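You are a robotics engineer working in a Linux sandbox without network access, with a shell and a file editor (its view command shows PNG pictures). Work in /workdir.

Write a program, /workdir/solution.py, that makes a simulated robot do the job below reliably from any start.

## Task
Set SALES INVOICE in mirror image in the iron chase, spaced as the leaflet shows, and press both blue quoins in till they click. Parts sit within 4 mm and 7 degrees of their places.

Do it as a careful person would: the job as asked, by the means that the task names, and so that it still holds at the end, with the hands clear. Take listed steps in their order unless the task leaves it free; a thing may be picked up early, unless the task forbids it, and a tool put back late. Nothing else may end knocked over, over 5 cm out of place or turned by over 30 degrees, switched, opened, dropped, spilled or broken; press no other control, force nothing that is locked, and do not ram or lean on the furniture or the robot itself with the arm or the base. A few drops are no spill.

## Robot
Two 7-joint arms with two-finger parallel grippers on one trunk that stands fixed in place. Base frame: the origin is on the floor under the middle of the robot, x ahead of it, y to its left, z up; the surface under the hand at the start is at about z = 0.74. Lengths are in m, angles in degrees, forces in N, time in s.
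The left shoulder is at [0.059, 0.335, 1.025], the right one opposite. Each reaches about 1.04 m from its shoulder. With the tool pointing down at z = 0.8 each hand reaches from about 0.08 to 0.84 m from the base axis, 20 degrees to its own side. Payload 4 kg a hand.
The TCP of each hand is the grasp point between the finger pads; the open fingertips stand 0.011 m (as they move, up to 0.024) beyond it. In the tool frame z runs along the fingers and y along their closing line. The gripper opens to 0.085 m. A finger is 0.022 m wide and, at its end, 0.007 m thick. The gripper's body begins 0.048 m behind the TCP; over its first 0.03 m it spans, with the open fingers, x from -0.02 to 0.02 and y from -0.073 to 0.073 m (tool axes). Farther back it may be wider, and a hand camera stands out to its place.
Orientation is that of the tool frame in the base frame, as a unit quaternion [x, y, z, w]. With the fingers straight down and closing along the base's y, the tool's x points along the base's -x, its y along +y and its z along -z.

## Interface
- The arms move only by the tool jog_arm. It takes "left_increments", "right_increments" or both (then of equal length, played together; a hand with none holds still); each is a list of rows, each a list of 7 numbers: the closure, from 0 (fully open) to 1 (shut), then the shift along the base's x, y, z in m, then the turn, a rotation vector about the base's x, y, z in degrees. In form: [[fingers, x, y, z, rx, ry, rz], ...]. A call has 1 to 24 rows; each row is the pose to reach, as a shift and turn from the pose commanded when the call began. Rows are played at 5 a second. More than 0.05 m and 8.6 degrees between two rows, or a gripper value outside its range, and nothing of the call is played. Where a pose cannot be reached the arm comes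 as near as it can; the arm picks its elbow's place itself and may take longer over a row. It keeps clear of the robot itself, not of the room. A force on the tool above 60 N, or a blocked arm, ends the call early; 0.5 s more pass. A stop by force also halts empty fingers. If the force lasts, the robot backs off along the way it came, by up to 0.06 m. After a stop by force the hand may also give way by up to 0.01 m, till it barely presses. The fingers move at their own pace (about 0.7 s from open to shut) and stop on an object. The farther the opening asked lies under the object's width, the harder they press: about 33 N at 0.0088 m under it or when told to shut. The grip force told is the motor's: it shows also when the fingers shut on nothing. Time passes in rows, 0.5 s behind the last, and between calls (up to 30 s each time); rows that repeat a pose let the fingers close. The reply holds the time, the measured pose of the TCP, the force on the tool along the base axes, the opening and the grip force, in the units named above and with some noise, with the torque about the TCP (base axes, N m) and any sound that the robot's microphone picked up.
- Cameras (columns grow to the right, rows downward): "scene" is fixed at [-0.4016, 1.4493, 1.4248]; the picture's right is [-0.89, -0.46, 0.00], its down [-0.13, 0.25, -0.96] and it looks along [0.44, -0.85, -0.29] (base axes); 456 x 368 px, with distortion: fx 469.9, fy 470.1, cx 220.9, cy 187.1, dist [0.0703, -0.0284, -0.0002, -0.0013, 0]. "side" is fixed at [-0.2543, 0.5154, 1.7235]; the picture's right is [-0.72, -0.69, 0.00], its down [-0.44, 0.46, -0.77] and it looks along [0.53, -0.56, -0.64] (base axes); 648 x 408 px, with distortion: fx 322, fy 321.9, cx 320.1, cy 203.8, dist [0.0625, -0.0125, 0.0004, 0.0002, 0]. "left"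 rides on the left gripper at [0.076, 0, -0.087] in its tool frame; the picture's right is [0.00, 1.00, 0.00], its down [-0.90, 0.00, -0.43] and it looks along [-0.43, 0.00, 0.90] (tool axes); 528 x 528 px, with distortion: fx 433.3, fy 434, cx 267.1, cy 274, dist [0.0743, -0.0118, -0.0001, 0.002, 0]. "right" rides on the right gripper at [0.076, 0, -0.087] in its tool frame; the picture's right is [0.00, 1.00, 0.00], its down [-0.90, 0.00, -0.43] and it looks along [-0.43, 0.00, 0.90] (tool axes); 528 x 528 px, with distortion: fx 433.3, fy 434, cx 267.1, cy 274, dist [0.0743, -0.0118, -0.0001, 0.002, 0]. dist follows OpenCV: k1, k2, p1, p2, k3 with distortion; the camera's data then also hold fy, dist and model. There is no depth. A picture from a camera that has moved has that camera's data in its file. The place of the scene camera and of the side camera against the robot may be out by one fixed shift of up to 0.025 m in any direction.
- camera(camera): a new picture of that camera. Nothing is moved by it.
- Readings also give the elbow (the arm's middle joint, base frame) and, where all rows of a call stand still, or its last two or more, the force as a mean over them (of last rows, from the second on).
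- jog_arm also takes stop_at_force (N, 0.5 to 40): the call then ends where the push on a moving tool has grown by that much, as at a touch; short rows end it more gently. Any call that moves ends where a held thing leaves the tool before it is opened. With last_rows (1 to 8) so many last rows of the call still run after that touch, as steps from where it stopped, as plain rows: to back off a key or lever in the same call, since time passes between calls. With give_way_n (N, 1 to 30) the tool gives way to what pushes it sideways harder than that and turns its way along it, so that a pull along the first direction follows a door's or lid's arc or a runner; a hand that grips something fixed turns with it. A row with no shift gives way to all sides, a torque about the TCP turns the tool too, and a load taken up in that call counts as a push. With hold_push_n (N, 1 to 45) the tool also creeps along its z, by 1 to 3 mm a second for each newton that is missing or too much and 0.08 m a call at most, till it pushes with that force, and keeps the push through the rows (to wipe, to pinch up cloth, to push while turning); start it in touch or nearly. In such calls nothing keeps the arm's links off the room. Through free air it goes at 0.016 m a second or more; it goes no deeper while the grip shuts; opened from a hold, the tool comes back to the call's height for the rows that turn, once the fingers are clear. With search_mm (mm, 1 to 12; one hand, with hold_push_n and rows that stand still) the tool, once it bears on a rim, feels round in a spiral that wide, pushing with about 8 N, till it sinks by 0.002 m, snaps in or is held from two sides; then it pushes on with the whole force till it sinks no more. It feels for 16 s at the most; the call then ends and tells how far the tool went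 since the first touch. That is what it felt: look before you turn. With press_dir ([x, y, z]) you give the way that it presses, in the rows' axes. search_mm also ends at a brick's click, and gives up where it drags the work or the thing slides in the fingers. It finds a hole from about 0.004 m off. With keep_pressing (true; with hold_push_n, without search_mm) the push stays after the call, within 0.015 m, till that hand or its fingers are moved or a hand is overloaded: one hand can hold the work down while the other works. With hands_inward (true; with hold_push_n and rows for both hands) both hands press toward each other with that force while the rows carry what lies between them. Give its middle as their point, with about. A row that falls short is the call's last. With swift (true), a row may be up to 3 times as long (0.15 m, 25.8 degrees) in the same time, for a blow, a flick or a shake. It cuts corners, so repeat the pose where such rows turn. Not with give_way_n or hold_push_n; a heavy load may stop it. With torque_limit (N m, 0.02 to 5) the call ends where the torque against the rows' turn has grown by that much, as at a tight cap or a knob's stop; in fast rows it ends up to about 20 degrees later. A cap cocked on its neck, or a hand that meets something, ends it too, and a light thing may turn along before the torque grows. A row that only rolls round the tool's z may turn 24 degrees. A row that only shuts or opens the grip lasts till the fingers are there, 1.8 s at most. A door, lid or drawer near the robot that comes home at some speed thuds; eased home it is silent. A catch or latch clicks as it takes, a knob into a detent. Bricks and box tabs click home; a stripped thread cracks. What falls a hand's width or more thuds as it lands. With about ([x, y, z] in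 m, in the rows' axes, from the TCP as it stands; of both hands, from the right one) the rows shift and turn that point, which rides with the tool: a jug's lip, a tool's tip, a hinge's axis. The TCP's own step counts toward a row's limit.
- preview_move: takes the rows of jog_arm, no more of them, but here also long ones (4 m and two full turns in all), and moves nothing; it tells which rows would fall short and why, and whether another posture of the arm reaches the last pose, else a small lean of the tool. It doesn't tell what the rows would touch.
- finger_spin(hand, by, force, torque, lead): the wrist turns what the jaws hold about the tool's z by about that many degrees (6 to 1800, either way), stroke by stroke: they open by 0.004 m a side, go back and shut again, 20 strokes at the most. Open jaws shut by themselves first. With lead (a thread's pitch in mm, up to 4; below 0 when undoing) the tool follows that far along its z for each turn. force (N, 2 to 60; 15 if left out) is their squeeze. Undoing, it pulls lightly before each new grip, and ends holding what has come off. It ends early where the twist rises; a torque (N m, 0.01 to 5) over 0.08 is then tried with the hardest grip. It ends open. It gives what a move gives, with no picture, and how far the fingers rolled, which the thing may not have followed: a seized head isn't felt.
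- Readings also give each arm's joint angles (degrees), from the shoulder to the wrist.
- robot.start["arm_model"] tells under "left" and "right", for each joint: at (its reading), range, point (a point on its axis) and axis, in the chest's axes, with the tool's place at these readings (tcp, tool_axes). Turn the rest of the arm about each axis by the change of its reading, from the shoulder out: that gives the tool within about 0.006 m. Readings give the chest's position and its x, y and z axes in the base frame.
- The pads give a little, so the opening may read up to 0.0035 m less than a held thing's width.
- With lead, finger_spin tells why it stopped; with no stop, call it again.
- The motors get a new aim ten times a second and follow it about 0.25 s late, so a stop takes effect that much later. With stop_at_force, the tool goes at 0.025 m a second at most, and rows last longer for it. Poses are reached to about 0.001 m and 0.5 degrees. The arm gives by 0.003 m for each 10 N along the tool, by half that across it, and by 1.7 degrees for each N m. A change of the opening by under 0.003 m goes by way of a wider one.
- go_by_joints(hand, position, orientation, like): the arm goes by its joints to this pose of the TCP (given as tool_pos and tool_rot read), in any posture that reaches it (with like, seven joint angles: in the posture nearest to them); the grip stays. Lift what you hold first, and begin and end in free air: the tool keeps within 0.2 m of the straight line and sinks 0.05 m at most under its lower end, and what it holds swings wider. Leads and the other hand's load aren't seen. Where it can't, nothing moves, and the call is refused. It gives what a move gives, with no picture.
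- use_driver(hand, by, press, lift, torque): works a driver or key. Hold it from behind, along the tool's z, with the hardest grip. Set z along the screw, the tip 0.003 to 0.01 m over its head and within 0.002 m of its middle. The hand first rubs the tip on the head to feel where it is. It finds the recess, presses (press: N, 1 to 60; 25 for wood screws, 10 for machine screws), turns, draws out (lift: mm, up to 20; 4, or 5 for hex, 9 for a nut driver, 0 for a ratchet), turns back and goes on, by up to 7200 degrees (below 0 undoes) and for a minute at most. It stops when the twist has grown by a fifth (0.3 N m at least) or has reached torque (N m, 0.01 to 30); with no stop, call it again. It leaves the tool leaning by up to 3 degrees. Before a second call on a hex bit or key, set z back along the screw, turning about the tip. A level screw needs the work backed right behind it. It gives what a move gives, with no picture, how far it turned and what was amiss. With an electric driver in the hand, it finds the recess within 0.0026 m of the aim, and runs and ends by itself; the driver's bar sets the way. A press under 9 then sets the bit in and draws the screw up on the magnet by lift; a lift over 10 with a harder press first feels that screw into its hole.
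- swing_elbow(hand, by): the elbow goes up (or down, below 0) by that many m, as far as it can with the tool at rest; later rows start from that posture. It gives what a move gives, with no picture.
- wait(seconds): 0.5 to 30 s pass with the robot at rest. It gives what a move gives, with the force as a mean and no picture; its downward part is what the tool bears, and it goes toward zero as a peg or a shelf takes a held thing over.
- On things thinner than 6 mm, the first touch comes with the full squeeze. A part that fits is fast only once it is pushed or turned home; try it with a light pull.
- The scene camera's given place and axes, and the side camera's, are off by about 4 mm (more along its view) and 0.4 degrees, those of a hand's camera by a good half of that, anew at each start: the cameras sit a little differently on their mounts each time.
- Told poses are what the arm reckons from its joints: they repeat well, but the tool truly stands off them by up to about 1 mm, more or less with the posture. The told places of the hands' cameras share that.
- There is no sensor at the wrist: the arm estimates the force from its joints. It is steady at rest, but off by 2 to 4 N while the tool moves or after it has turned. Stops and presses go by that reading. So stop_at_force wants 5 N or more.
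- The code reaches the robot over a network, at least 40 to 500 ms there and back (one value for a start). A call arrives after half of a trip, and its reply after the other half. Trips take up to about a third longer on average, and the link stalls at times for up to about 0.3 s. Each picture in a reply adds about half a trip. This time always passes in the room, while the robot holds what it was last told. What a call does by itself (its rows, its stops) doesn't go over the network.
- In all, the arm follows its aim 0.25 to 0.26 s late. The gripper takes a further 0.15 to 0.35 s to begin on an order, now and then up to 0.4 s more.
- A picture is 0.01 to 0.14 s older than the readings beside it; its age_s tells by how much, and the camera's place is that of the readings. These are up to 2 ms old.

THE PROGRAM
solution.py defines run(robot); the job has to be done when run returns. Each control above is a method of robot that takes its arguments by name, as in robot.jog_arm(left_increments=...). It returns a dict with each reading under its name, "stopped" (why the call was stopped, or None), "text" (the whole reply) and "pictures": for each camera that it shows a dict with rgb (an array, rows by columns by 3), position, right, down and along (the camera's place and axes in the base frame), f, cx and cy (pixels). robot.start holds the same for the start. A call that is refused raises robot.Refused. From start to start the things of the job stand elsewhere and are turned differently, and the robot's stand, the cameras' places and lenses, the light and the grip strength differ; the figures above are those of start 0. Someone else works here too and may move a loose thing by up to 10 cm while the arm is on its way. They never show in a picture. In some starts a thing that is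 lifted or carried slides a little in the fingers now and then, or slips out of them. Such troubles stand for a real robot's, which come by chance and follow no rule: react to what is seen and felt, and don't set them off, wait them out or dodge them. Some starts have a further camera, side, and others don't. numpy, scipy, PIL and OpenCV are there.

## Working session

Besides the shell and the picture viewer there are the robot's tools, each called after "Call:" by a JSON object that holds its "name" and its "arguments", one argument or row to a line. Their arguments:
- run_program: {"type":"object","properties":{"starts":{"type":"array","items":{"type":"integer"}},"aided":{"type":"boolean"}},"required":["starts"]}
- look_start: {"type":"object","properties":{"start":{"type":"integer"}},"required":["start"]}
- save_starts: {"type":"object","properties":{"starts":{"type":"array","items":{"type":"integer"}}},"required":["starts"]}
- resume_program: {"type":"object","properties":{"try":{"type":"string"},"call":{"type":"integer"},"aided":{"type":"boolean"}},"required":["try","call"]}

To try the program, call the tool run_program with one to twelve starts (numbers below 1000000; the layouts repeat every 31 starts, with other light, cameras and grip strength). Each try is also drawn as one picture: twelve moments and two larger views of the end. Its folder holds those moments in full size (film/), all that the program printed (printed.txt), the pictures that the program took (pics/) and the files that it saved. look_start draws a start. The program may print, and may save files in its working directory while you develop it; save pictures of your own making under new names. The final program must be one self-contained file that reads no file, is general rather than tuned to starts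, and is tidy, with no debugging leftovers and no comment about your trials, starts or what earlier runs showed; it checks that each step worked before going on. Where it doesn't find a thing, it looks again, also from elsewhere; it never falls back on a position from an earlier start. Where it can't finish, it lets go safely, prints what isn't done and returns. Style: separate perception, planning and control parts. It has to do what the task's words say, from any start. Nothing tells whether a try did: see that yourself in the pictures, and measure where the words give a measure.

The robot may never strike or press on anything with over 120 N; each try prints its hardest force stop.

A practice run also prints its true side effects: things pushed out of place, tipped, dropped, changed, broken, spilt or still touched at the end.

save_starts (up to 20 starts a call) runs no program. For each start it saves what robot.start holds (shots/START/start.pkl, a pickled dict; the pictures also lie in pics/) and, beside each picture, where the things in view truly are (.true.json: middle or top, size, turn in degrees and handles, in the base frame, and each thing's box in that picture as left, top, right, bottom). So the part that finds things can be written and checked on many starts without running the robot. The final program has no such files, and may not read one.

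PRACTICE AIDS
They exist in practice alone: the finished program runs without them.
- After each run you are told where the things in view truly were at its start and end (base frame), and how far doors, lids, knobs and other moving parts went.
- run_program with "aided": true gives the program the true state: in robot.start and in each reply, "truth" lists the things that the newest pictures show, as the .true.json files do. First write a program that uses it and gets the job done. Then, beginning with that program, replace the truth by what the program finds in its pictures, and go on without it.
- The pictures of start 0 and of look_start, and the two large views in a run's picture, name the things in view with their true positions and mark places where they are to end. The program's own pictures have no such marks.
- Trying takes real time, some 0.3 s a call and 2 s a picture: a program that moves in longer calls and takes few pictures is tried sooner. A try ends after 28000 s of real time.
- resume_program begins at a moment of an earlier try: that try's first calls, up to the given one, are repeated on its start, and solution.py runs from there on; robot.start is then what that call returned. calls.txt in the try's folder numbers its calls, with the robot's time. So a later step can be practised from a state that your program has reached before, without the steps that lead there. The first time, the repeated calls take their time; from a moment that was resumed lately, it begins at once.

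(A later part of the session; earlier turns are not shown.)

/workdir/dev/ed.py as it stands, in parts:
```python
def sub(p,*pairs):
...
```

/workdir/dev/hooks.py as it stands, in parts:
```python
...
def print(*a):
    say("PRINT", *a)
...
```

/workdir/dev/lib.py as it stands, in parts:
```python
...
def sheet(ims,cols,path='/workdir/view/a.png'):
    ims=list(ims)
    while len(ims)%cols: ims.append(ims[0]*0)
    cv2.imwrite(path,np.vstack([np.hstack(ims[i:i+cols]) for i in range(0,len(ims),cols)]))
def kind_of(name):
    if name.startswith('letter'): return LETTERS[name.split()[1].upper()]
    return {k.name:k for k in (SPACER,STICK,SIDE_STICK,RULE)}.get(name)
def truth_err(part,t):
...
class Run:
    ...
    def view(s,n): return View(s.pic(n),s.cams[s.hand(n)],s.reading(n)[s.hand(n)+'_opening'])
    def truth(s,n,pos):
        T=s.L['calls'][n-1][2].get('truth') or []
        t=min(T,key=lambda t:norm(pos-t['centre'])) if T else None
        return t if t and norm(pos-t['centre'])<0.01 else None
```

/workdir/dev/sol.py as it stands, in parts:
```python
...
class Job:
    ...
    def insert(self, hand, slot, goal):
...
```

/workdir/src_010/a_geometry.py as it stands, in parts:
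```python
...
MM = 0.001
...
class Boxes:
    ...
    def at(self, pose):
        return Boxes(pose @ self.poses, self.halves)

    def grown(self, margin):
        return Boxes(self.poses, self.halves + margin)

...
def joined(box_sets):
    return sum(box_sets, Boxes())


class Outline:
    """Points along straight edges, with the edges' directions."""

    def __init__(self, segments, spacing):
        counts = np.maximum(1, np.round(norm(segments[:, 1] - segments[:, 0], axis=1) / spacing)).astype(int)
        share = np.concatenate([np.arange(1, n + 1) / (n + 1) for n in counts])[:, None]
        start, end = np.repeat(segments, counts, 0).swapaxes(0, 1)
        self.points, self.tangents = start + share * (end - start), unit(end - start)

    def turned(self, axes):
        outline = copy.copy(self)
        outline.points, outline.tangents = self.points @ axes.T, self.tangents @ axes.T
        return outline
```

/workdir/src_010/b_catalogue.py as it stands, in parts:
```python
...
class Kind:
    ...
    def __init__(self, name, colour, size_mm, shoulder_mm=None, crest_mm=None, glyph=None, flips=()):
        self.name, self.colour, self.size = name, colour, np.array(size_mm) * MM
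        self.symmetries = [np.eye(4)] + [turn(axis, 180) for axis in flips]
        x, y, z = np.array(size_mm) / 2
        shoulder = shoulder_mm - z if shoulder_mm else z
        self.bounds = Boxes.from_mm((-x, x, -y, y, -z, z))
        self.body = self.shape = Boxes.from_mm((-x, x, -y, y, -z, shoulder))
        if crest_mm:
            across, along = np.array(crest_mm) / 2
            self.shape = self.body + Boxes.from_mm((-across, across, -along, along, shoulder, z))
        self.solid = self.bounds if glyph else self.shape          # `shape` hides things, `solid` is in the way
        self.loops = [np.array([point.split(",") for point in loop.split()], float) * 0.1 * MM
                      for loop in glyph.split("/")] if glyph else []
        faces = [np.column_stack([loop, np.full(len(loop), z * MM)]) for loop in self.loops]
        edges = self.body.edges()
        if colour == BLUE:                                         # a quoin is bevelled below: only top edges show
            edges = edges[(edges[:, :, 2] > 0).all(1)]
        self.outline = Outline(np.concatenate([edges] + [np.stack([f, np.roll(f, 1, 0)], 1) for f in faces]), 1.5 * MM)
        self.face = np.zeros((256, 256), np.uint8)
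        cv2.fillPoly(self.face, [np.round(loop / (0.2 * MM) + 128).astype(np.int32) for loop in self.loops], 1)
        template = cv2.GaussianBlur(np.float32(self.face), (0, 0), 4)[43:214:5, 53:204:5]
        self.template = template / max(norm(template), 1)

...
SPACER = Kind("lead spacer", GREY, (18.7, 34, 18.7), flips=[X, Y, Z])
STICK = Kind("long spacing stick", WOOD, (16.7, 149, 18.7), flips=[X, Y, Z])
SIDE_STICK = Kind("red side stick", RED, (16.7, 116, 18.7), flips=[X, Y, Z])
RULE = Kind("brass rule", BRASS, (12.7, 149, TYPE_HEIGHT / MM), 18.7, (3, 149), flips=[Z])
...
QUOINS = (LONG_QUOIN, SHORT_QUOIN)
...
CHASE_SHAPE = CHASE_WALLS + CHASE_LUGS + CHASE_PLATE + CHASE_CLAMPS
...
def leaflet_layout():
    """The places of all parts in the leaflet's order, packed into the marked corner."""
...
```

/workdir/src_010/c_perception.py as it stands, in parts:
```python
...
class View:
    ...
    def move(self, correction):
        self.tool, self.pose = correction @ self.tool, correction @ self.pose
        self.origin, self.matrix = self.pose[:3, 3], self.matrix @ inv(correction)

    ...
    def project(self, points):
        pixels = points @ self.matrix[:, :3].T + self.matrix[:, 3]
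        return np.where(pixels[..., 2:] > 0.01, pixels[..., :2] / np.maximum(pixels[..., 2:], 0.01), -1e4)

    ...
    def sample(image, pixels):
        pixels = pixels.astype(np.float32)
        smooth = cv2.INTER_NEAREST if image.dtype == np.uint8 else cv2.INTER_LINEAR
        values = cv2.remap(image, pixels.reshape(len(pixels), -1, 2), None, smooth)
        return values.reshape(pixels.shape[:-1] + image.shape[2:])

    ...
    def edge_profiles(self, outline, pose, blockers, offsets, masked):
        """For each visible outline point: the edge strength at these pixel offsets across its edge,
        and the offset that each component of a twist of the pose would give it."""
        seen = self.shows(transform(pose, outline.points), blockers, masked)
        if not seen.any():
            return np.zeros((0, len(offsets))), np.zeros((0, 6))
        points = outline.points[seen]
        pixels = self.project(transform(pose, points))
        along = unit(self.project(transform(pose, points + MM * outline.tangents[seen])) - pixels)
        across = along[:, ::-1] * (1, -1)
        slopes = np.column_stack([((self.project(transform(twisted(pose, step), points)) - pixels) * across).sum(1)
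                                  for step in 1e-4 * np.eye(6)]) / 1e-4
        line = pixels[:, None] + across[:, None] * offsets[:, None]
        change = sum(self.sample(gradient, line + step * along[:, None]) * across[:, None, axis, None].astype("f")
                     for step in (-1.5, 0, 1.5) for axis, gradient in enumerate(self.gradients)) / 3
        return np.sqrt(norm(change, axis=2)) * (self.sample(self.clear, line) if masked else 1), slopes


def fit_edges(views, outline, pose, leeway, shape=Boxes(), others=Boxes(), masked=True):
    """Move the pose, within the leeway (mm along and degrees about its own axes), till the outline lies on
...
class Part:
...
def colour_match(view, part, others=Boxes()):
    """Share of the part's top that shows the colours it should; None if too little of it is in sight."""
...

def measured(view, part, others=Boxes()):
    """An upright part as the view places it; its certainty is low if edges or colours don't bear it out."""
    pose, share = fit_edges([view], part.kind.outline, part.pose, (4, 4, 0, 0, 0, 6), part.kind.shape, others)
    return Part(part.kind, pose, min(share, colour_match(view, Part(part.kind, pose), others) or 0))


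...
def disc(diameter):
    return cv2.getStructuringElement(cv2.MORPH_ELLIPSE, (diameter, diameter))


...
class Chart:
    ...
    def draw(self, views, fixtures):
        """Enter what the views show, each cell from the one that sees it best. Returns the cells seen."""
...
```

View /workdir/view/a.png

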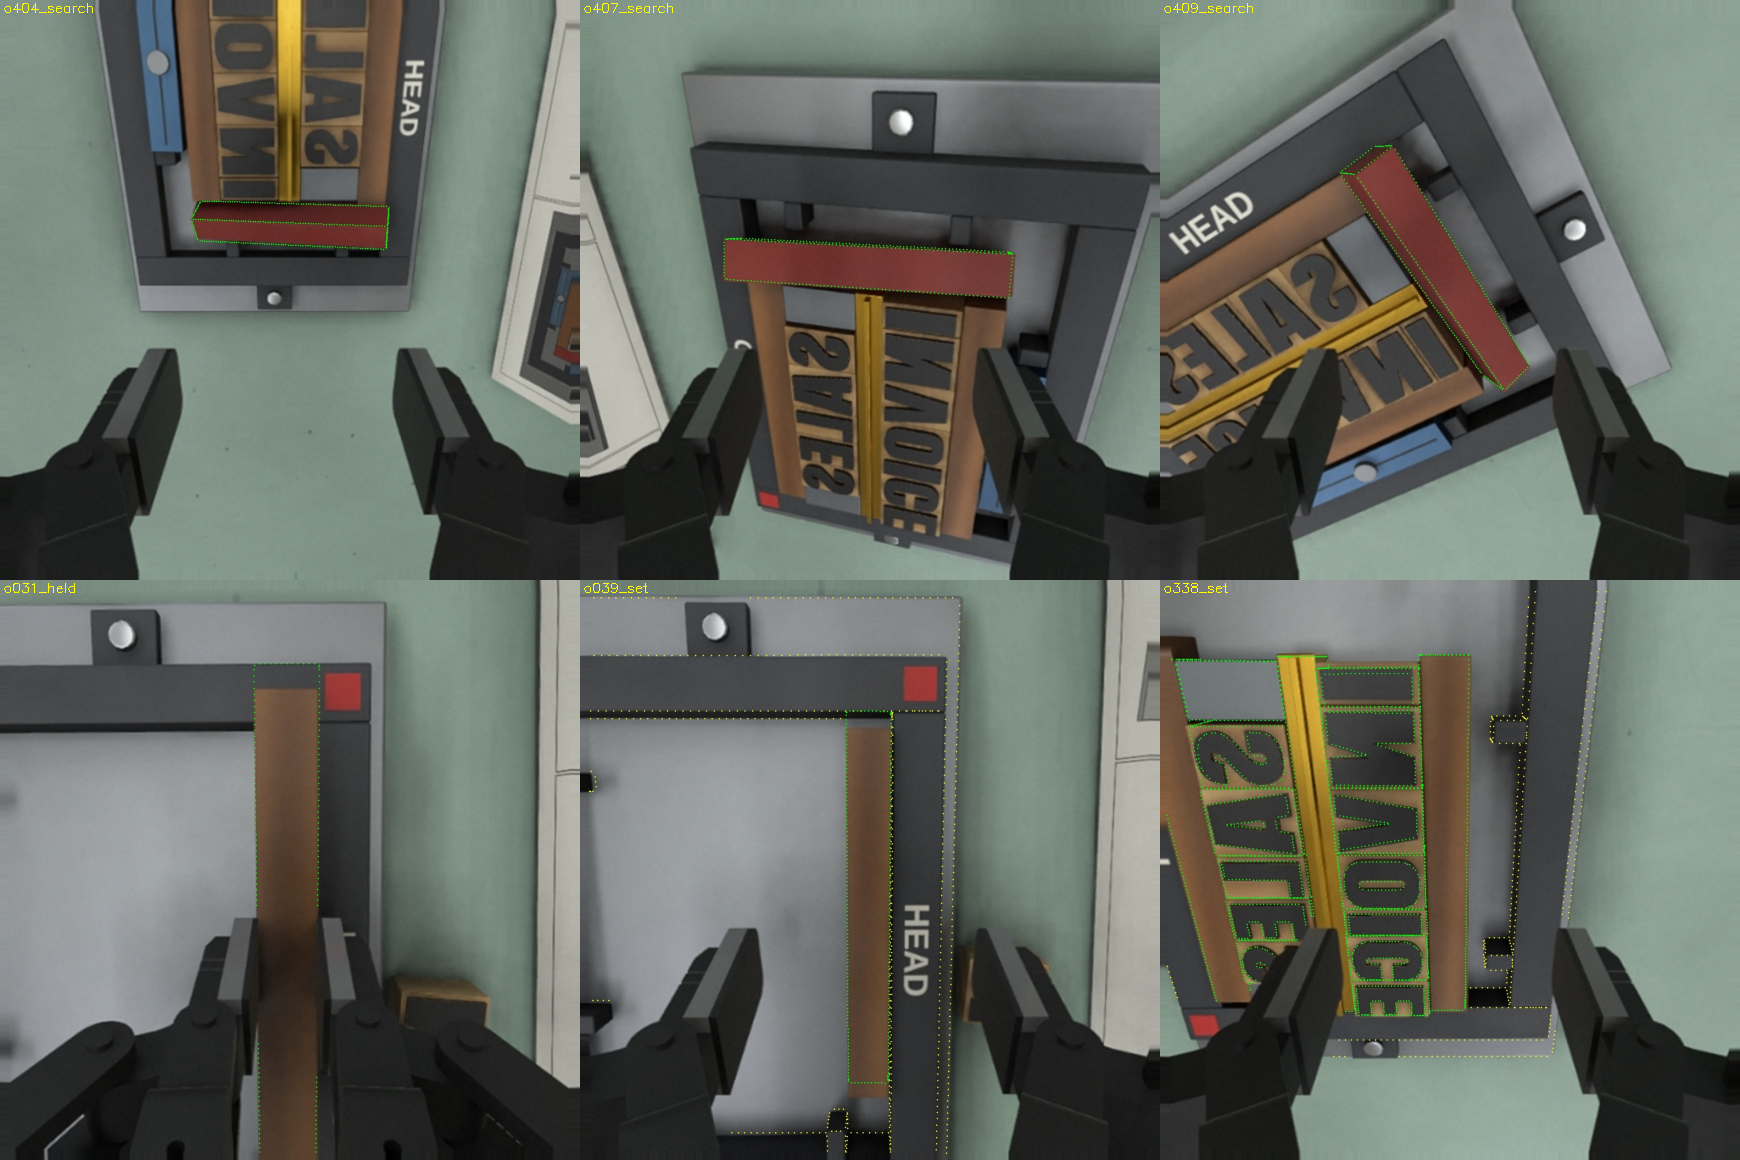

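```bash
cd /workdir; python - <<'E'
import sys; sys.path.insert(0,'dev')
from ed import sub
sub('src/a_geometry.py',
('''    """Points along straight edges, with the edges' directions."""

    def __init__(self, segments, spacing):
        counts = np.maximum(1, np.round(norm(segments[:, 1] - segments[:, 0], axis=1) / spacing)).astype(int)
''','''    """Points along straight edges, the edges' directions and, if known, the colour class that they enclose."""

    def __init__(self, segments, spacing, most=100, colour=None):
        self.colour = colour
        counts = np.clip(np.round(norm(segments[:, 1] - segments[:, 0], axis=1) / spacing), 1, most).astype(int)
'''))
sub('src/b_catalogue.py',
("""        self.outline = Outline(np.concatenate([edges] + [np.stack([f, np.roll(f, 1, 0)], 1) for f in faces]), 1.5 * MM)
""","""        edges = np.concatenate([edges] + [np.stack([face, np.roll(face, 1, 0)], 1) for face in faces])
        self.outline = Outline(edges, 1.5 * MM, 30, colour)
"""))
sub('src/c_perception.py',
("""        return np.sqrt(norm(change, axis=2)) * (self.sample(self.clear, line) if masked else 1), slopes
""","""        strength = np.sqrt(norm(change, axis=2)) * (self.sample(self.clear, line) if masked else 1)
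        if outline.colour:
            strength *= 0.4 + 0.6 * self.sample(cv2.dilate(np.uint8(self.labels == outline.colour), disc(7)), line)
        return strength, slopes
"""),
("""    pose, share = fit_edges([view], part.kind.outline, part.pose, (4, 4, 0, 0, 0, 6), part.kind.shape, others)
    return Part(part.kind, pose, min(""","""    leeway = (9, 9, 0, 0, 0, min(12, 0.6 / part.kind.size[1]))
    pose, share = fit_edges([view], part.kind.outline, part.pose, leeway, part.kind.shape, others)
    measured.share = share  # DEV
    return Part(part.kind, pose, min("""))
sub('dev/lib.py',("    def truth(s,n,pos):","    def viewat(s,n,tool): v=s.view(n); v.move(tool@inv(v.tool)); return v\n    def truth(s,n,pos):"),
("return {k.name:k for k in (SPACER,STICK,SIDE_STICK,RULE)}","return {k.name:k for k in (SPACER,STICK,SIDE_STICK,RULE,*QUOINS)}"))
E
cat > dev/t10.py <<'E'
from lib import *
# re-run 'measured' from the nominal pose on logged views; compare with truth
SL=leaflet_layout(); rows=[]; ims=[]
for name in sys.argv[1:]:
    r=Run(name); c=r.L['chase']; forme={}; V={}; R=[]
    for e in r.L['events']:
        if e[0]!='measured': continue
        _,n,i,tool,pose,cert,m=e; k=SL[i].kind
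        nominal=min((SL[i].pose@y for y in k.symmetries),key=lambda p:norm(c@p-pose)); forme.setdefault(i,Part(k,nominal))
        if m is None: continue
        if n not in V: V={n:r.viewat(n,tool)}
        v=V[n]; others=(CHASE_SHAPE+joined(p.shape for j,p in forme.items() if j!=i).grown(-MM)).at(c)
        p=measured(v,Part(k,c@nominal),others); cm=colour_match(v,p,others) or 0
        if p.certainty>0.6: forme[i].pose=inv(c)@p.pose
        T=r.truth(n,(c@nominal)[:3,3])
        R.append([name,n,i,sol.measured.share,cm,(p.pose[:2,3]-T['centre'][:2])/MM if T else None,((inv(c)@p.pose-SL[i].pose)[:2,3]/MM).round(1)])
        im=draw(v,[(k.outline,p.pose,k.shape,(0,255,0))],blockers=others) if p.certainty<0.56 or not k.loops and p.certainty<0.66 else None
        if im is not None:
            h=200 if k.size[1]<.05 else 400; u,w=np.clip(v.project(p.pose[:3,3]).astype(int)*2,h,1056-h); im=cv2.resize(im[w-h:w+h,u-h:u+h],(400,400),interpolation=cv2.INTER_AREA); cv2.putText(im,f'{name} {n} {i} {sol.measured.share:.2f} {cm:.2f}',(4,14),0,0.5,(0,255,255)); ims.append(im)
    med=np.median([x[5] for x in R if x[5] is not None] or [np.zeros(2)],0)
    for x in R:
        if x[5] is not None and norm(x[5]-med)>1.8: print('BAD',x[:3],np.round(x[3:5],2),(x[5]-med).round(1),x[6])
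    rows+=R
for kn in sorted({s.kind.name for s in SL}):
    A=np.array([x[3:5] for x in rows if SL[x[2]].kind.name==kn]); print(kn,len(A),np.percentile(A[:,0],(0,10,50)).round(2),np.percentile(A[:,1],(0,10,50)).round(2))
print(len(ims)); sheet(ims[::max(1,len(ims)//8)][:8],4)
E
cd dev; time python t10.py 010_start0 010_start1 010_start2 010_start12
```

```text
BAD ['010_start0', 183, 7] [0.73 0.97] [-7.6  0. ] [ 0.8 -7.8]
BAD ['010_start0', 478, 11] [0.74 0.71] [-0.2  2.5] [-1.9 -0.5]
BAD ['010_start0', 490, 15] [0.68 0.71] [-0.1 -2.1] [ 2.7 -0.5]
BAD ['010_start1', 282, 12] [0.71 0.8 ] [ 2.8 -0.8] [0.8 0.4]
BAD ['010_start1', 357, 16] [0.44 1.  ] [-0.   3.2] [-2.8 -2.1]
BAD ['010_start1', 365, 1] [0.85 0.98] [-0.4  2.3] [-1.3 -0.2]
BAD ['010_start1', 365, 11] [0.96 0.74] [0.1 2.2] [-1.7 -0.2]
BAD ['010_start12', 86, 3] [0.88 0.8 ] [-1.5 -1.6] [ 2.8 -1.7]
BAD ['010_start12', 396, 0] [0.69 1.  ] [0.5 4.3] [ 0.1 -0. ]
BAD ['010_start12', 450, 16] [0.69 1.  ] [-1.4  2.7] [-2.  -2.6]
BAD ['010_start12', 457, 11] [0.78 0.79] [0.  1.9] [-1.4 -0.6]
brass rule 35 [0.61 0.68 0.79] [1. 1. 1.]
lead spacer 54 [0.47 0.64 0.82] [0. 1. 1.]
letter A 30 [0.49 0.66 0.77] [0.8  0.83 0.88]
letter C 42 [0.48 0.61 0.77] [0.   0.77 0.81]
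letter E 54 [0.49 0.57 0.79] [0.76 0.8  0.85]
letter I 60 [0.49 0.57 0.68] [0.68 0.72 0.86]
letter L 35 [0.47 0.59 0.76] [0.78 0.8  0.88]
letter N 27 [0.57 0.59 0.68] [0.87 0.88 0.91]
letter O 32 [0.44 0.56 0.73] [0.78 0.8  0.85]
letter S 55 [0.57 0.64 0.8 ] [0.7  0.78 0.84]
letter V 23 [0.65 0.66 0.73] [0.86 0.87 0.9 ]
long quoin 14 [0.88 0.93 1.  ] [0.97 0.97 0.98]
long spacing stick 63 [0.44 0.68 0.79] [1. 1. 1.]
red side stick 32 [0.37 0.53 0.78] [0.99 1.   1.  ]
short quoin 12 [0.94 0.98 0.99] [0.94 0.95 0.96]
46
real	0m22.910s
user	0m43.431s
sys	0m0.701s
```

View /workdir/view/a.png

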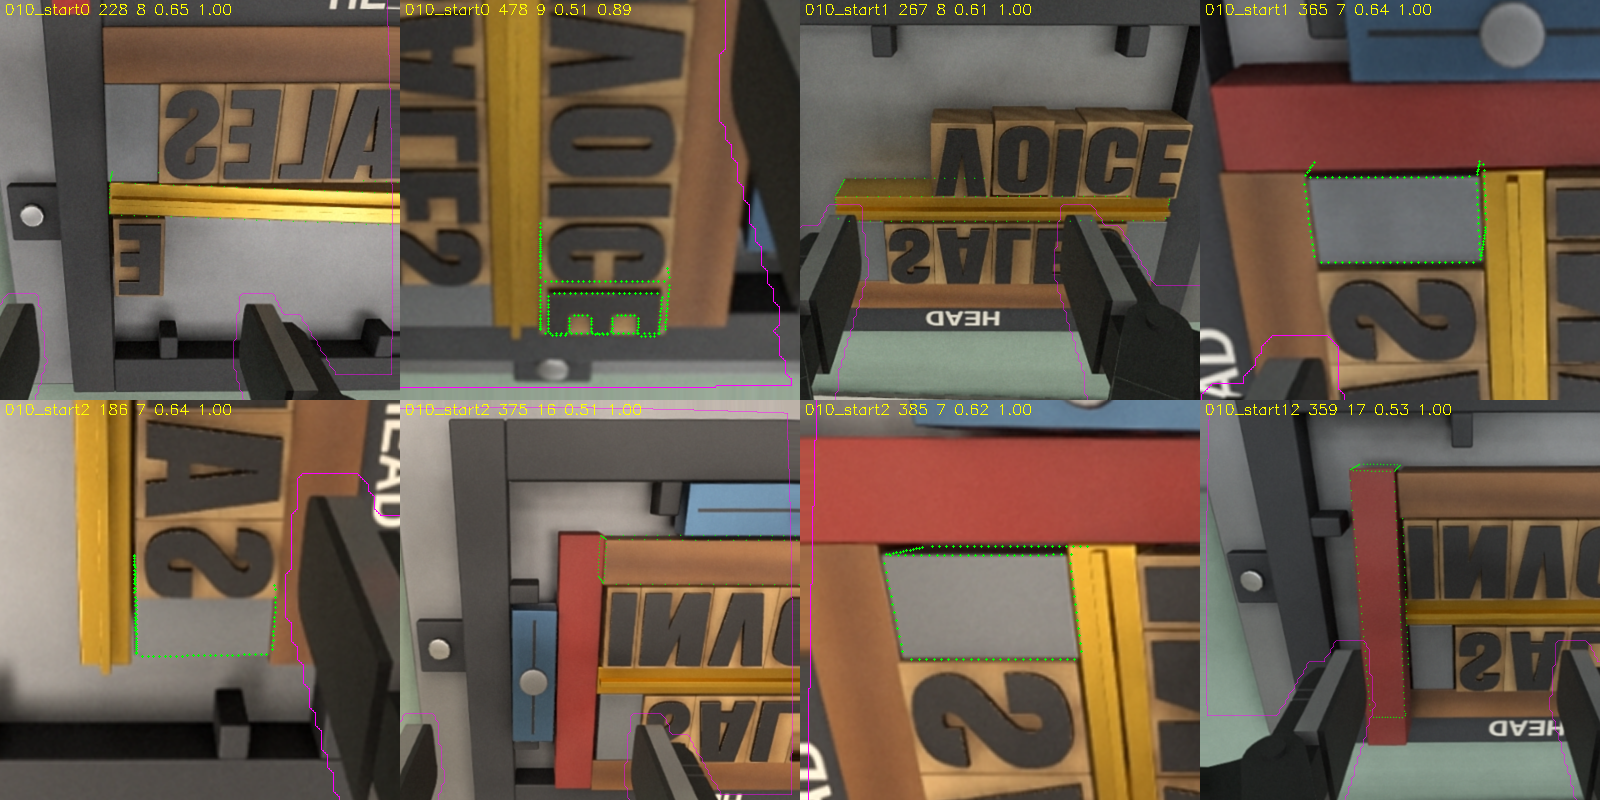

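```bash
cd /workdir && wc -l src/*.py && cat src/a_geometry.py src/b_catalogue.py
```

```text
  160 src/a_geometry.py
  179 src/b_catalogue.py
  408 src/c_perception.py
  145 src/d_scene.py
  309 src/e_planning.py
  148 src/f_control.py
  287 src/g_job.py
 1636 total
"""Sets the heading SALES INVOICE in the chase as the leaflet shows, and locks it with the two quoins.

Sections: geometry, catalogue (what the things look like and where they belong), perception,
planning, control, and the job itself. Poses are 4 x 4 matrices in the base frame, lengths are in m.
"""
import copy
import itertools
from collections import Counter
from dataclasses import dataclass
from functools import lru_cache

import cv2
import numpy as np
from numpy.linalg import inv, norm
from scipy.spatial.transform import Rotation

# ======================================================================================================
# Geometry
# ======================================================================================================

MM = 0.001
X, Y, Z = np.eye(3)
CUBE = np.array(list(itertools.product((-1.0, 1.0), repeat=3)))
CUBE_EDGES = np.array([(i, j) for i in range(8) for j in range(i) if i ^ j in (1, 2, 4)])


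def frame(position=(0, 0, 0), axes=np.eye(3)):
    pose = np.eye(4)
    pose[:3, :3], pose[:3, 3] = axes, position
    return pose


def turn(axis, degrees):
    return frame(axes=Rotation.from_rotvec(np.radians(degrees) * np.asarray(axis, float)).as_matrix())


def shifted(pose, shift):
    return frame(pose[:3, 3] + shift, pose[:3, :3])


def twisted(pose, twist):
    """The pose moved by a shift and a rotation vector, both in its own axes."""
    return pose @ frame(twist[:3], Rotation.from_rotvec(twist[3:]).as_matrix())


def transform(pose, points):
    return np.asarray(points) @ pose[:3, :3].T + pose[:3, 3]


def unit(vectors):
    return vectors / np.maximum(norm(vectors, axis=-1, keepdims=True), 1e-12)


def distance(a, b):
    return norm(a[:3, 3] - b[:3, 3])


def rotation_between(a, b):
    """Rotation vector, in degrees about the base axes, that takes pose a to pose b."""
    return np.degrees(Rotation.from_matrix(b[:3, :3] @ a[:3, :3].T).as_rotvec())


def angle_between(a, b):
    return np.degrees(np.arccos(np.clip(a @ b, -1, 1)))


def signed_angle(a, b, axis):
    return np.degrees(np.arctan2(np.cross(a, b) @ axis, a @ b))


def wrapped(degrees):
    return (degrees + 180) % 360 - 180


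# The six ways in which a box can rest: with its z, y, -y, x, -x or -z up.
RESTING = np.array([turn(X, 0), turn(X, 90), turn(X, -90), turn(Y, -90), turn(Y, 90), turn(X, 180)])


class Boxes:
    """A set of oriented boxes."""

    def __init__(self, poses=(), halves=()):
        self.poses = np.reshape(poses, (-1, 4, 4))
        self.halves = np.reshape(halves, (-1, 3))

    @classmethod
    def from_mm(cls, *ranges):
        """Boxes along the axes, each given as (x0, x1, y0, y1, z0, z1) in mm."""
        spans = np.reshape(ranges, (-1, 3, 2)) * MM
        return cls([frame(middle) for middle in spans.mean(2)], np.ptp(spans, axis=2) / 2)

    def __len__(self):
        return len(self.poses)

    def __getitem__(self, index):
        return Boxes(self.poses[index], self.halves[index])

    def __add__(self, other):
        return Boxes(np.concatenate([self.poses, other.poses]), np.concatenate([self.halves, other.halves]))

    def at(self, pose):
        return Boxes(pose @ self.poses, self.halves)

    def grown(self, margin):
        return Boxes(self.poses, self.halves + margin)

    def corners(self):
        return (CUBE * self.halves[:, None]) @ self.poses[:, :3, :3].swapaxes(1, 2) + self.poses[:, None, :3, 3]

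    def edges(self):
        return self.corners()[:, CUBE_EDGES].reshape(-1, 2, 3)

    def extents(self):
        return np.einsum("nij,nj->ni", abs(self.poses[:, :3, :3]), self.halves)

    def gap(self, other, enough=0.03):
        """Least separation from the other boxes (below 0 where they overlap), capped at `enough`."""
        apart = self.poses[:, None, :3, 3] - other.poses[None, :, :3, 3]
        i, j = np.nonzero((abs(apart) - self.extents()[:, None] - other.extents()[None]).max(2) < enough)
        if not len(i):
            return enough
        a, b = self.poses[i, :3, :3], other.poses[j, :3, :3]
        rows_a, rows_b = a.swapaxes(1, 2), b.swapaxes(1, 2)
        axes = np.concatenate([rows_a, rows_b, np.cross(rows_a[:, :, None], rows_b[:, None]).reshape(-1, 9, 3)], 1)
        lengths = norm(axes, axis=2)
        gaps = (abs(axes @ apart[i, j, :, None]) - abs(axes @ a) @ self.halves[i, :, None]
                - abs(axes @ b) @ other.halves[j, :, None])[..., 0]
        return min(enough, np.where(lengths > 1e-3, gaps / np.maximum(lengths, 1e-3), -np.inf).max(1).min())

    def hit(self, origin, rays):
        """For each ray from the origin, the multiple of it at which it first meets a box (inf if never)."""
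        first = np.full(len(rays), np.inf)
        for pose, half in zip(self.poses, self.halves):
            start, along = ((origin - pose[:3, 3]) @ pose[:3, :3])[:, None], pose[:3, :3].T @ rays.T + 1e-12
            a, b = (-half[:, None] - start) / along, (half[:, None] - start) / along
            enter, leave = np.minimum(a, b).max(0), np.maximum(a, b).min(0)
            first = np.where((enter < leave) & (leave > 0), np.minimum(first, enter), first)
        return first


def joined(box_sets):
    return sum(box_sets, Boxes())


class Outline:
    """Points along straight edges, the edges' directions and, if known, the colour class that they enclose."""

    def __init__(self, segments, spacing, most=100, colour=None):
        self.colour = colour
        counts = np.clip(np.round(norm(segments[:, 1] - segments[:, 0], axis=1) / spacing), 1, most).astype(int)
        share = np.concatenate([np.arange(1, n + 1) / (n + 1) for n in counts])[:, None]
        start, end = np.repeat(segments, counts, 0).swapaxes(0, 1)
        self.points, self.tangents = start + share * (end - start), unit(end - start)

    def turned(self, axes):
        outline = copy.copy(self)
        outline.points, outline.tangents = self.points @ axes.T, self.tangents @ axes.T
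        return outline


# ======================================================================================================
# Catalogue: the gripper, the parts, the chase and the leaflet's layout
# ======================================================================================================

TABLE_Z = 0.74
UNSEEN, TABLE, SHADE, GREY, WOOD, BRASS, RED, BLUE = range(8)      # colour classes

FULL_OPENING = 0.0853
PAD_HALF_WIDTH = 0.011
TOOL_DOWN = turn(Y, 180)
CAMERA_MOUNT = frame((0.0758, 0, -0.0873)) @ turn(Y, -25.46) @ turn(Z, 90)


def fingertip_reach(opening):
    """How far the fingertips stand beyond the TCP: they swing forward as they close."""
    return np.sqrt(0.0575 ** 2 - (opening / 2 - 0.0055) ** 2) - 0.0330


def finger_boxes(opening):
    """Pad, backing bar, knuckle and links of both fingers, in the tool frame."""
    y, tip = opening / 2 / MM, fingertip_reach(opening) / MM
    return Boxes.from_mm(*[(-x, x, side * y, side * (y + thick), tip - back, tip - front)
                           for x, thick, front, back in ((11, 6.6, 0, 38), (7.5, 13, 6, 40),
                                                         (14, 27, 38, 56), (20, 42, 54, 80))
                           for side in (-1, 1)])


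@lru_cache
def hand_boxes(opening):
    """Fingers, gripper body, wrist and cameras, in the tool frame."""
    return finger_boxes(opening) + Boxes.from_mm((-20, 20, -75, 75, -90, -52), (-46, 46, -46, 46, -310, -72),
                                                 (40, 105, -28, 28, -135, -76), (40, 90, -46, 46, -175, -135),
                                                 (-62, -40, -20, 20, -115, -80))


def open_finger_edges():
    """The edges of the open pads that the hand's camera sees against the table."""
    y, tip = FULL_OPENING / 2 / MM, fingertip_reach(FULL_OPENING) / MM - 0.9
    inner, outer = y - 0.42, y + 7.15
    edges = np.array([((-9.3, inner, tip - 5), (-9.3, inner, tip - 30)), ((-6, inner, tip), (6, inner, tip)),
                      ((11, outer, tip - 3), (11, outer, tip - 12)), ((11, outer, tip - 18), (11, outer, tip - 32))]
                     + 3 * [((10.44, inner + 1, tip - 0.56), (10.44, outer - 1, tip - 0.56))])
    return np.concatenate([edges, edges * (1, -1, 1)]) * MM


# Outlines of the mirrored type faces as x,y in 0.1 mm; a slash begins a counter.
GLYPHS = {
    "A": "-76,149 76,149 116,-149 36,-149 27,-98 -25,-98 -33,-149 -116,-149 / 0,100 17,-50 -17,-50",
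    "C": "-13,150 -54,141 -83,121 -96,95 -98,29 -17,29 -13,80 -1,91 11,85 16,70 14,-78 3,-89 -12,-85 -17,-20 "
         "-98,-20 -98,-85 -86,-117 -60,-137 -25,-149 19,-149 51,-141 85,-113 99,-66 99,78 84,114 63,135 27,148",
    "E": "-77,149 83,149 83,-149 -83,-149 -83,-92 1,-92 1,-22 -74,-22 -74,34 1,34 1,92 -77,92",
    "I": "-51,149 51,149 51,-149 -51,-149",
    "L": "-1,149 78,149 78,-149 -78,-149 -78,-100 -1,-100",
    "N": "-124,149 -25,149 -17,10 23,149 124,149 124,-149 26,-149 23,-10 -22,-149 -124,-149",
    "O": "-27,149 -59,141 -86,121 -102,86 -102,-86 -86,-121 -59,-141 -27,-149 27,-149 59,-141 86,-121 102,-86 "
         "102,86 86,121 59,141 27,149 / 0,92 15,85 20,70 20,-66 15,-81 0,-88 -15,-81 -20,-66 -20,70 -15,85",
    "S": "30,149 -18,149 -45,142 -74,119 -86,90 -88,63 -12,62 -8,88 1,94 17,84 14,65 -77,-10 -92,-41 -93,-80 "
         "-83,-115 -63,-137 -29,-149 18,-149 52,-140 76,-122 90,-92 92,-35 15,-35 12,-84 -8,-89 -16,-80 -16,-57 "
         "-4,-37 72,24 93,62 92,93 81,120 63,137",
    "V": "-108,149 -30,149 0,-55 30,149 108,149 55,-149 -55,-149",
}
KNOB = "54,0 47,27 27,47 0,54 -27,47 -47,27 -54,0 -47,-27 -27,-47 0,-54 27,-47 47,-27"
LETTER_WIDTHS = dict(A=26.8, C=23.1, E=19.9, I=13.1, L=18.4, N=28.3, O=24.0, S=22.1, V=25.6)
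TYPE_HEIGHT = 0.0233


class Kind:
    """One sort of part. Its frame lies in its middle: x across it, y along it (to a letter's head), z up."""

    def __init__(self, name, colour, size_mm, shoulder_mm=None, crest_mm=None, glyph=None, flips=()):
        self.name, self.colour, self.size = name, colour, np.array(size_mm) * MM
        self.symmetries = [np.eye(4)] + [turn(axis, 180) for axis in flips]
        x, y, z = np.array(size_mm) / 2
        shoulder = shoulder_mm - z if shoulder_mm else z
        self.bounds = Boxes.from_mm((-x, x, -y, y, -z, z))
        self.body = self.shape = Boxes.from_mm((-x, x, -y, y, -z, shoulder))
        if crest_mm:
            across, along = np.array(crest_mm) / 2
            self.shape = self.body + Boxes.from_mm((-across, across, -along, along, shoulder, z))
        self.solid = self.bounds if glyph else self.shape          # `shape` hides things, `solid` is in the way
        self.loops = [np.array([point.split(",") for point in loop.split()], float) * 0.1 * MM
                      for loop in glyph.split("/")] if glyph else []
        faces = [np.column_stack([loop, np.full(len(loop), z * MM)]) for loop in self.loops]
        edges = self.body.edges()
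        if colour == BLUE:                                         # a quoin is bevelled below: only top edges show
            edges = edges[(edges[:, :, 2] > 0).all(1)]
        edges = np.concatenate([edges] + [np.stack([face, np.roll(face, 1, 0)], 1) for face in faces])
        self.outline = Outline(edges, 1.5 * MM, 30, colour)
        self.face = np.zeros((256, 256), np.uint8)
        cv2.fillPoly(self.face, [np.round(loop / (0.2 * MM) + 128).astype(np.int32) for loop in self.loops], 1)
        template = cv2.GaussianBlur(np.float32(self.face), (0, 0), 4)[43:214:5, 53:204:5]
        self.template = template / max(norm(template), 1)

    def colours(self, points):
        """The colour class at points of the surface: a type face or a knob is grey."""
        column, row = np.clip(np.round(points[:, :2] / (0.2 * MM) + 128), 0, 255).astype(int).T
        return np.where((self.face[row, column] > 0) & (points[:, 2] > self.size[2] / 2 - MM), GREY, self.colour)

    def surface(self, spacing):
        """Points spread evenly over the surface, and the outward normals there."""
        points, normals, half = [], [], self.body.halves[0]
        for normal in (X, Y, Z, -X, -Y, -Z):
            ticks = [[side] if side else np.linspace(-1, 1, 2 * max(2, round(2 * reach / spacing)) + 1)[1::2]
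                     for side, reach in zip(normal, half)]
            points += itertools.product(*ticks)
            normals += [normal] * (len(points) - len(normals))
        points, normals = transform(self.body.poses[0], points * half), np.array(normals)
        raised = np.column_stack([points[:, :2], np.full(len(points), self.size[2] / 2)])
        return np.where(((normals[:, 2] > 0) & (self.colours(raised) != self.colour))[:, None], raised, points), normals


LETTERS = {name: Kind("letter " + name, WOOD, (width, 34, TYPE_HEIGHT / MM), 21.0, glyph=GLYPHS[name],
                      flips=[Z] if name in "IO" else []) for name, width in LETTER_WIDTHS.items()}
SPACER = Kind("lead spacer", GREY, (18.7, 34, 18.7), flips=[X, Y, Z])
STICK = Kind("long spacing stick", WOOD, (16.7, 149, 18.7), flips=[X, Y, Z])
SIDE_STICK = Kind("red side stick", RED, (16.7, 116, 18.7), flips=[X, Y, Z])
RULE = Kind("brass rule", BRASS, (12.7, 149, TYPE_HEIGHT / MM), 18.7, (3, 149), flips=[Z])
LONG_QUOIN = Kind("long quoin", BLUE, (18, 90, 22.5), 20, glyph=KNOB, flips=[Z])
SHORT_QUOIN = Kind("short quoin", BLUE, (18, 60, 22.5), 20, glyph=KNOB, flips=[Z])
QUOINS = (LONG_QUOIN, SHORT_QUOIN)

# The chase's frame lies on its floor in the red-marked inner corner: x to the right, y to the head.
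CHASE_WIDTH, CHASE_DEPTH = 186.4, 135.7
CHASE_WALLS = Boxes.from_mm((-20, 0, -CHASE_DEPTH - 20, 20, 0, 15),
                            (CHASE_WIDTH, CHASE_WIDTH + 20, -CHASE_DEPTH - 20, 20, 0, 15),
                            (0, CHASE_WIDTH, 0, 20, 0, 15), (0, CHASE_WIDTH, -CHASE_DEPTH - 20, -CHASE_DEPTH, 0, 15))
CHASE_LUGS = Boxes.from_mm(*[(x, x + 8, -CHASE_DEPTH, 12 - CHASE_DEPTH, 0, 15) for x in (21.3, 121.3)],
                           *[(CHASE_WIDTH - 12, CHASE_WIDTH, y - 8, y, 0, 15) for y in (-19.6, -89.6)])
CHASE_PLATE = Boxes.from_mm((-46, CHASE_WIDTH + 46, -CHASE_DEPTH - 27, 27, -12, 0))
CHASE_CLAMPS = Boxes.from_mm(*[(x, x + 22, -CHASE_DEPTH / 2 - 12, -CHASE_DEPTH / 2 + 12, 0, 11)
                               for x in (-42, CHASE_WIDTH + 20)])
CHASE_SHAPE = CHASE_WALLS + CHASE_LUGS + CHASE_PLATE + CHASE_CLAMPS
CHASE_OUTLINE = Outline((CHASE_WALLS + CHASE_LUGS + CHASE_PLATE).edges(), 3 * MM)
CHASE_MIDDLE = np.array([CHASE_WIDTH / 2, -CHASE_DEPTH / 2, 0]) * MM
CHASE_FLOOR_Z = TABLE_Z + 0.012

# The leaflet's frame lies in the middle of its foot edge, x away from the robot; it leans back on a wedge.
LEAFLET_SHAPE = (Boxes.from_mm((0, 300, -212, 212, -6, 2)).at(turn(Y, -61))
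                 + Boxes.from_mm((0, 170, -212, 212, 0, 8), (70, 170, -120, 120, 0, 125)))


@dataclass(eq=False)
class Slot:
    """A part's place in the chase's frame, and the way it is slid there (none for a quoin)."""
    kind: Kind
    pose: np.ndarray
    inward: np.ndarray

    def misfit(self, pose):
        """How far (m) and by what angle (degrees) a part at this pose in the chase's frame is off its place."""
        angle = min(norm(rotation_between(self.pose @ symmetry, pose)) for symmetry in self.kind.symmetries)
        return distance(self.pose, pose), angle


def leaflet_layout():
    """The places of all parts in the leaflet's order, packed into the marked corner."""
    slots, head = [], 0.0

    def add(kind, x, y, yaw=0):
        inward = np.zeros(3) if kind in QUOINS else Y - X
        slots.append(Slot(kind, frame((x, y, kind.size[2] / 2)) @ turn(Z, yaw), inward))

    def mirrored(word):
        return [LETTERS[name] for name in reversed(word)]

    for line in ([STICK], [SPACER, *mirrored("SALES"), SPACER], [RULE], mirrored("INVOICE"), [STICK]):
        left, crosswise = 0.0, len(line) == 1
        for kind in line:
            width, depth = kind.size[1::-1] if crosswise else kind.size[:2]
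            add(kind, left + width / 2, head - depth / 2, 90 * crosswise)
            left += width
        head -= depth
    add(SIDE_STICK, STICK.size[1] + SIDE_STICK.size[0] / 2, -SIDE_STICK.size[1] / 2)
    lugs = CHASE_LUGS.poses[:, :3, 3]
    add(LONG_QUOIN, lugs[:2, 0].mean(), (9.7 - CHASE_DEPTH) * MM, 90)
    add(SHORT_QUOIN, (CHASE_WIDTH - 9.7) * MM, lugs[2:, 1].mean())
    return slots
```

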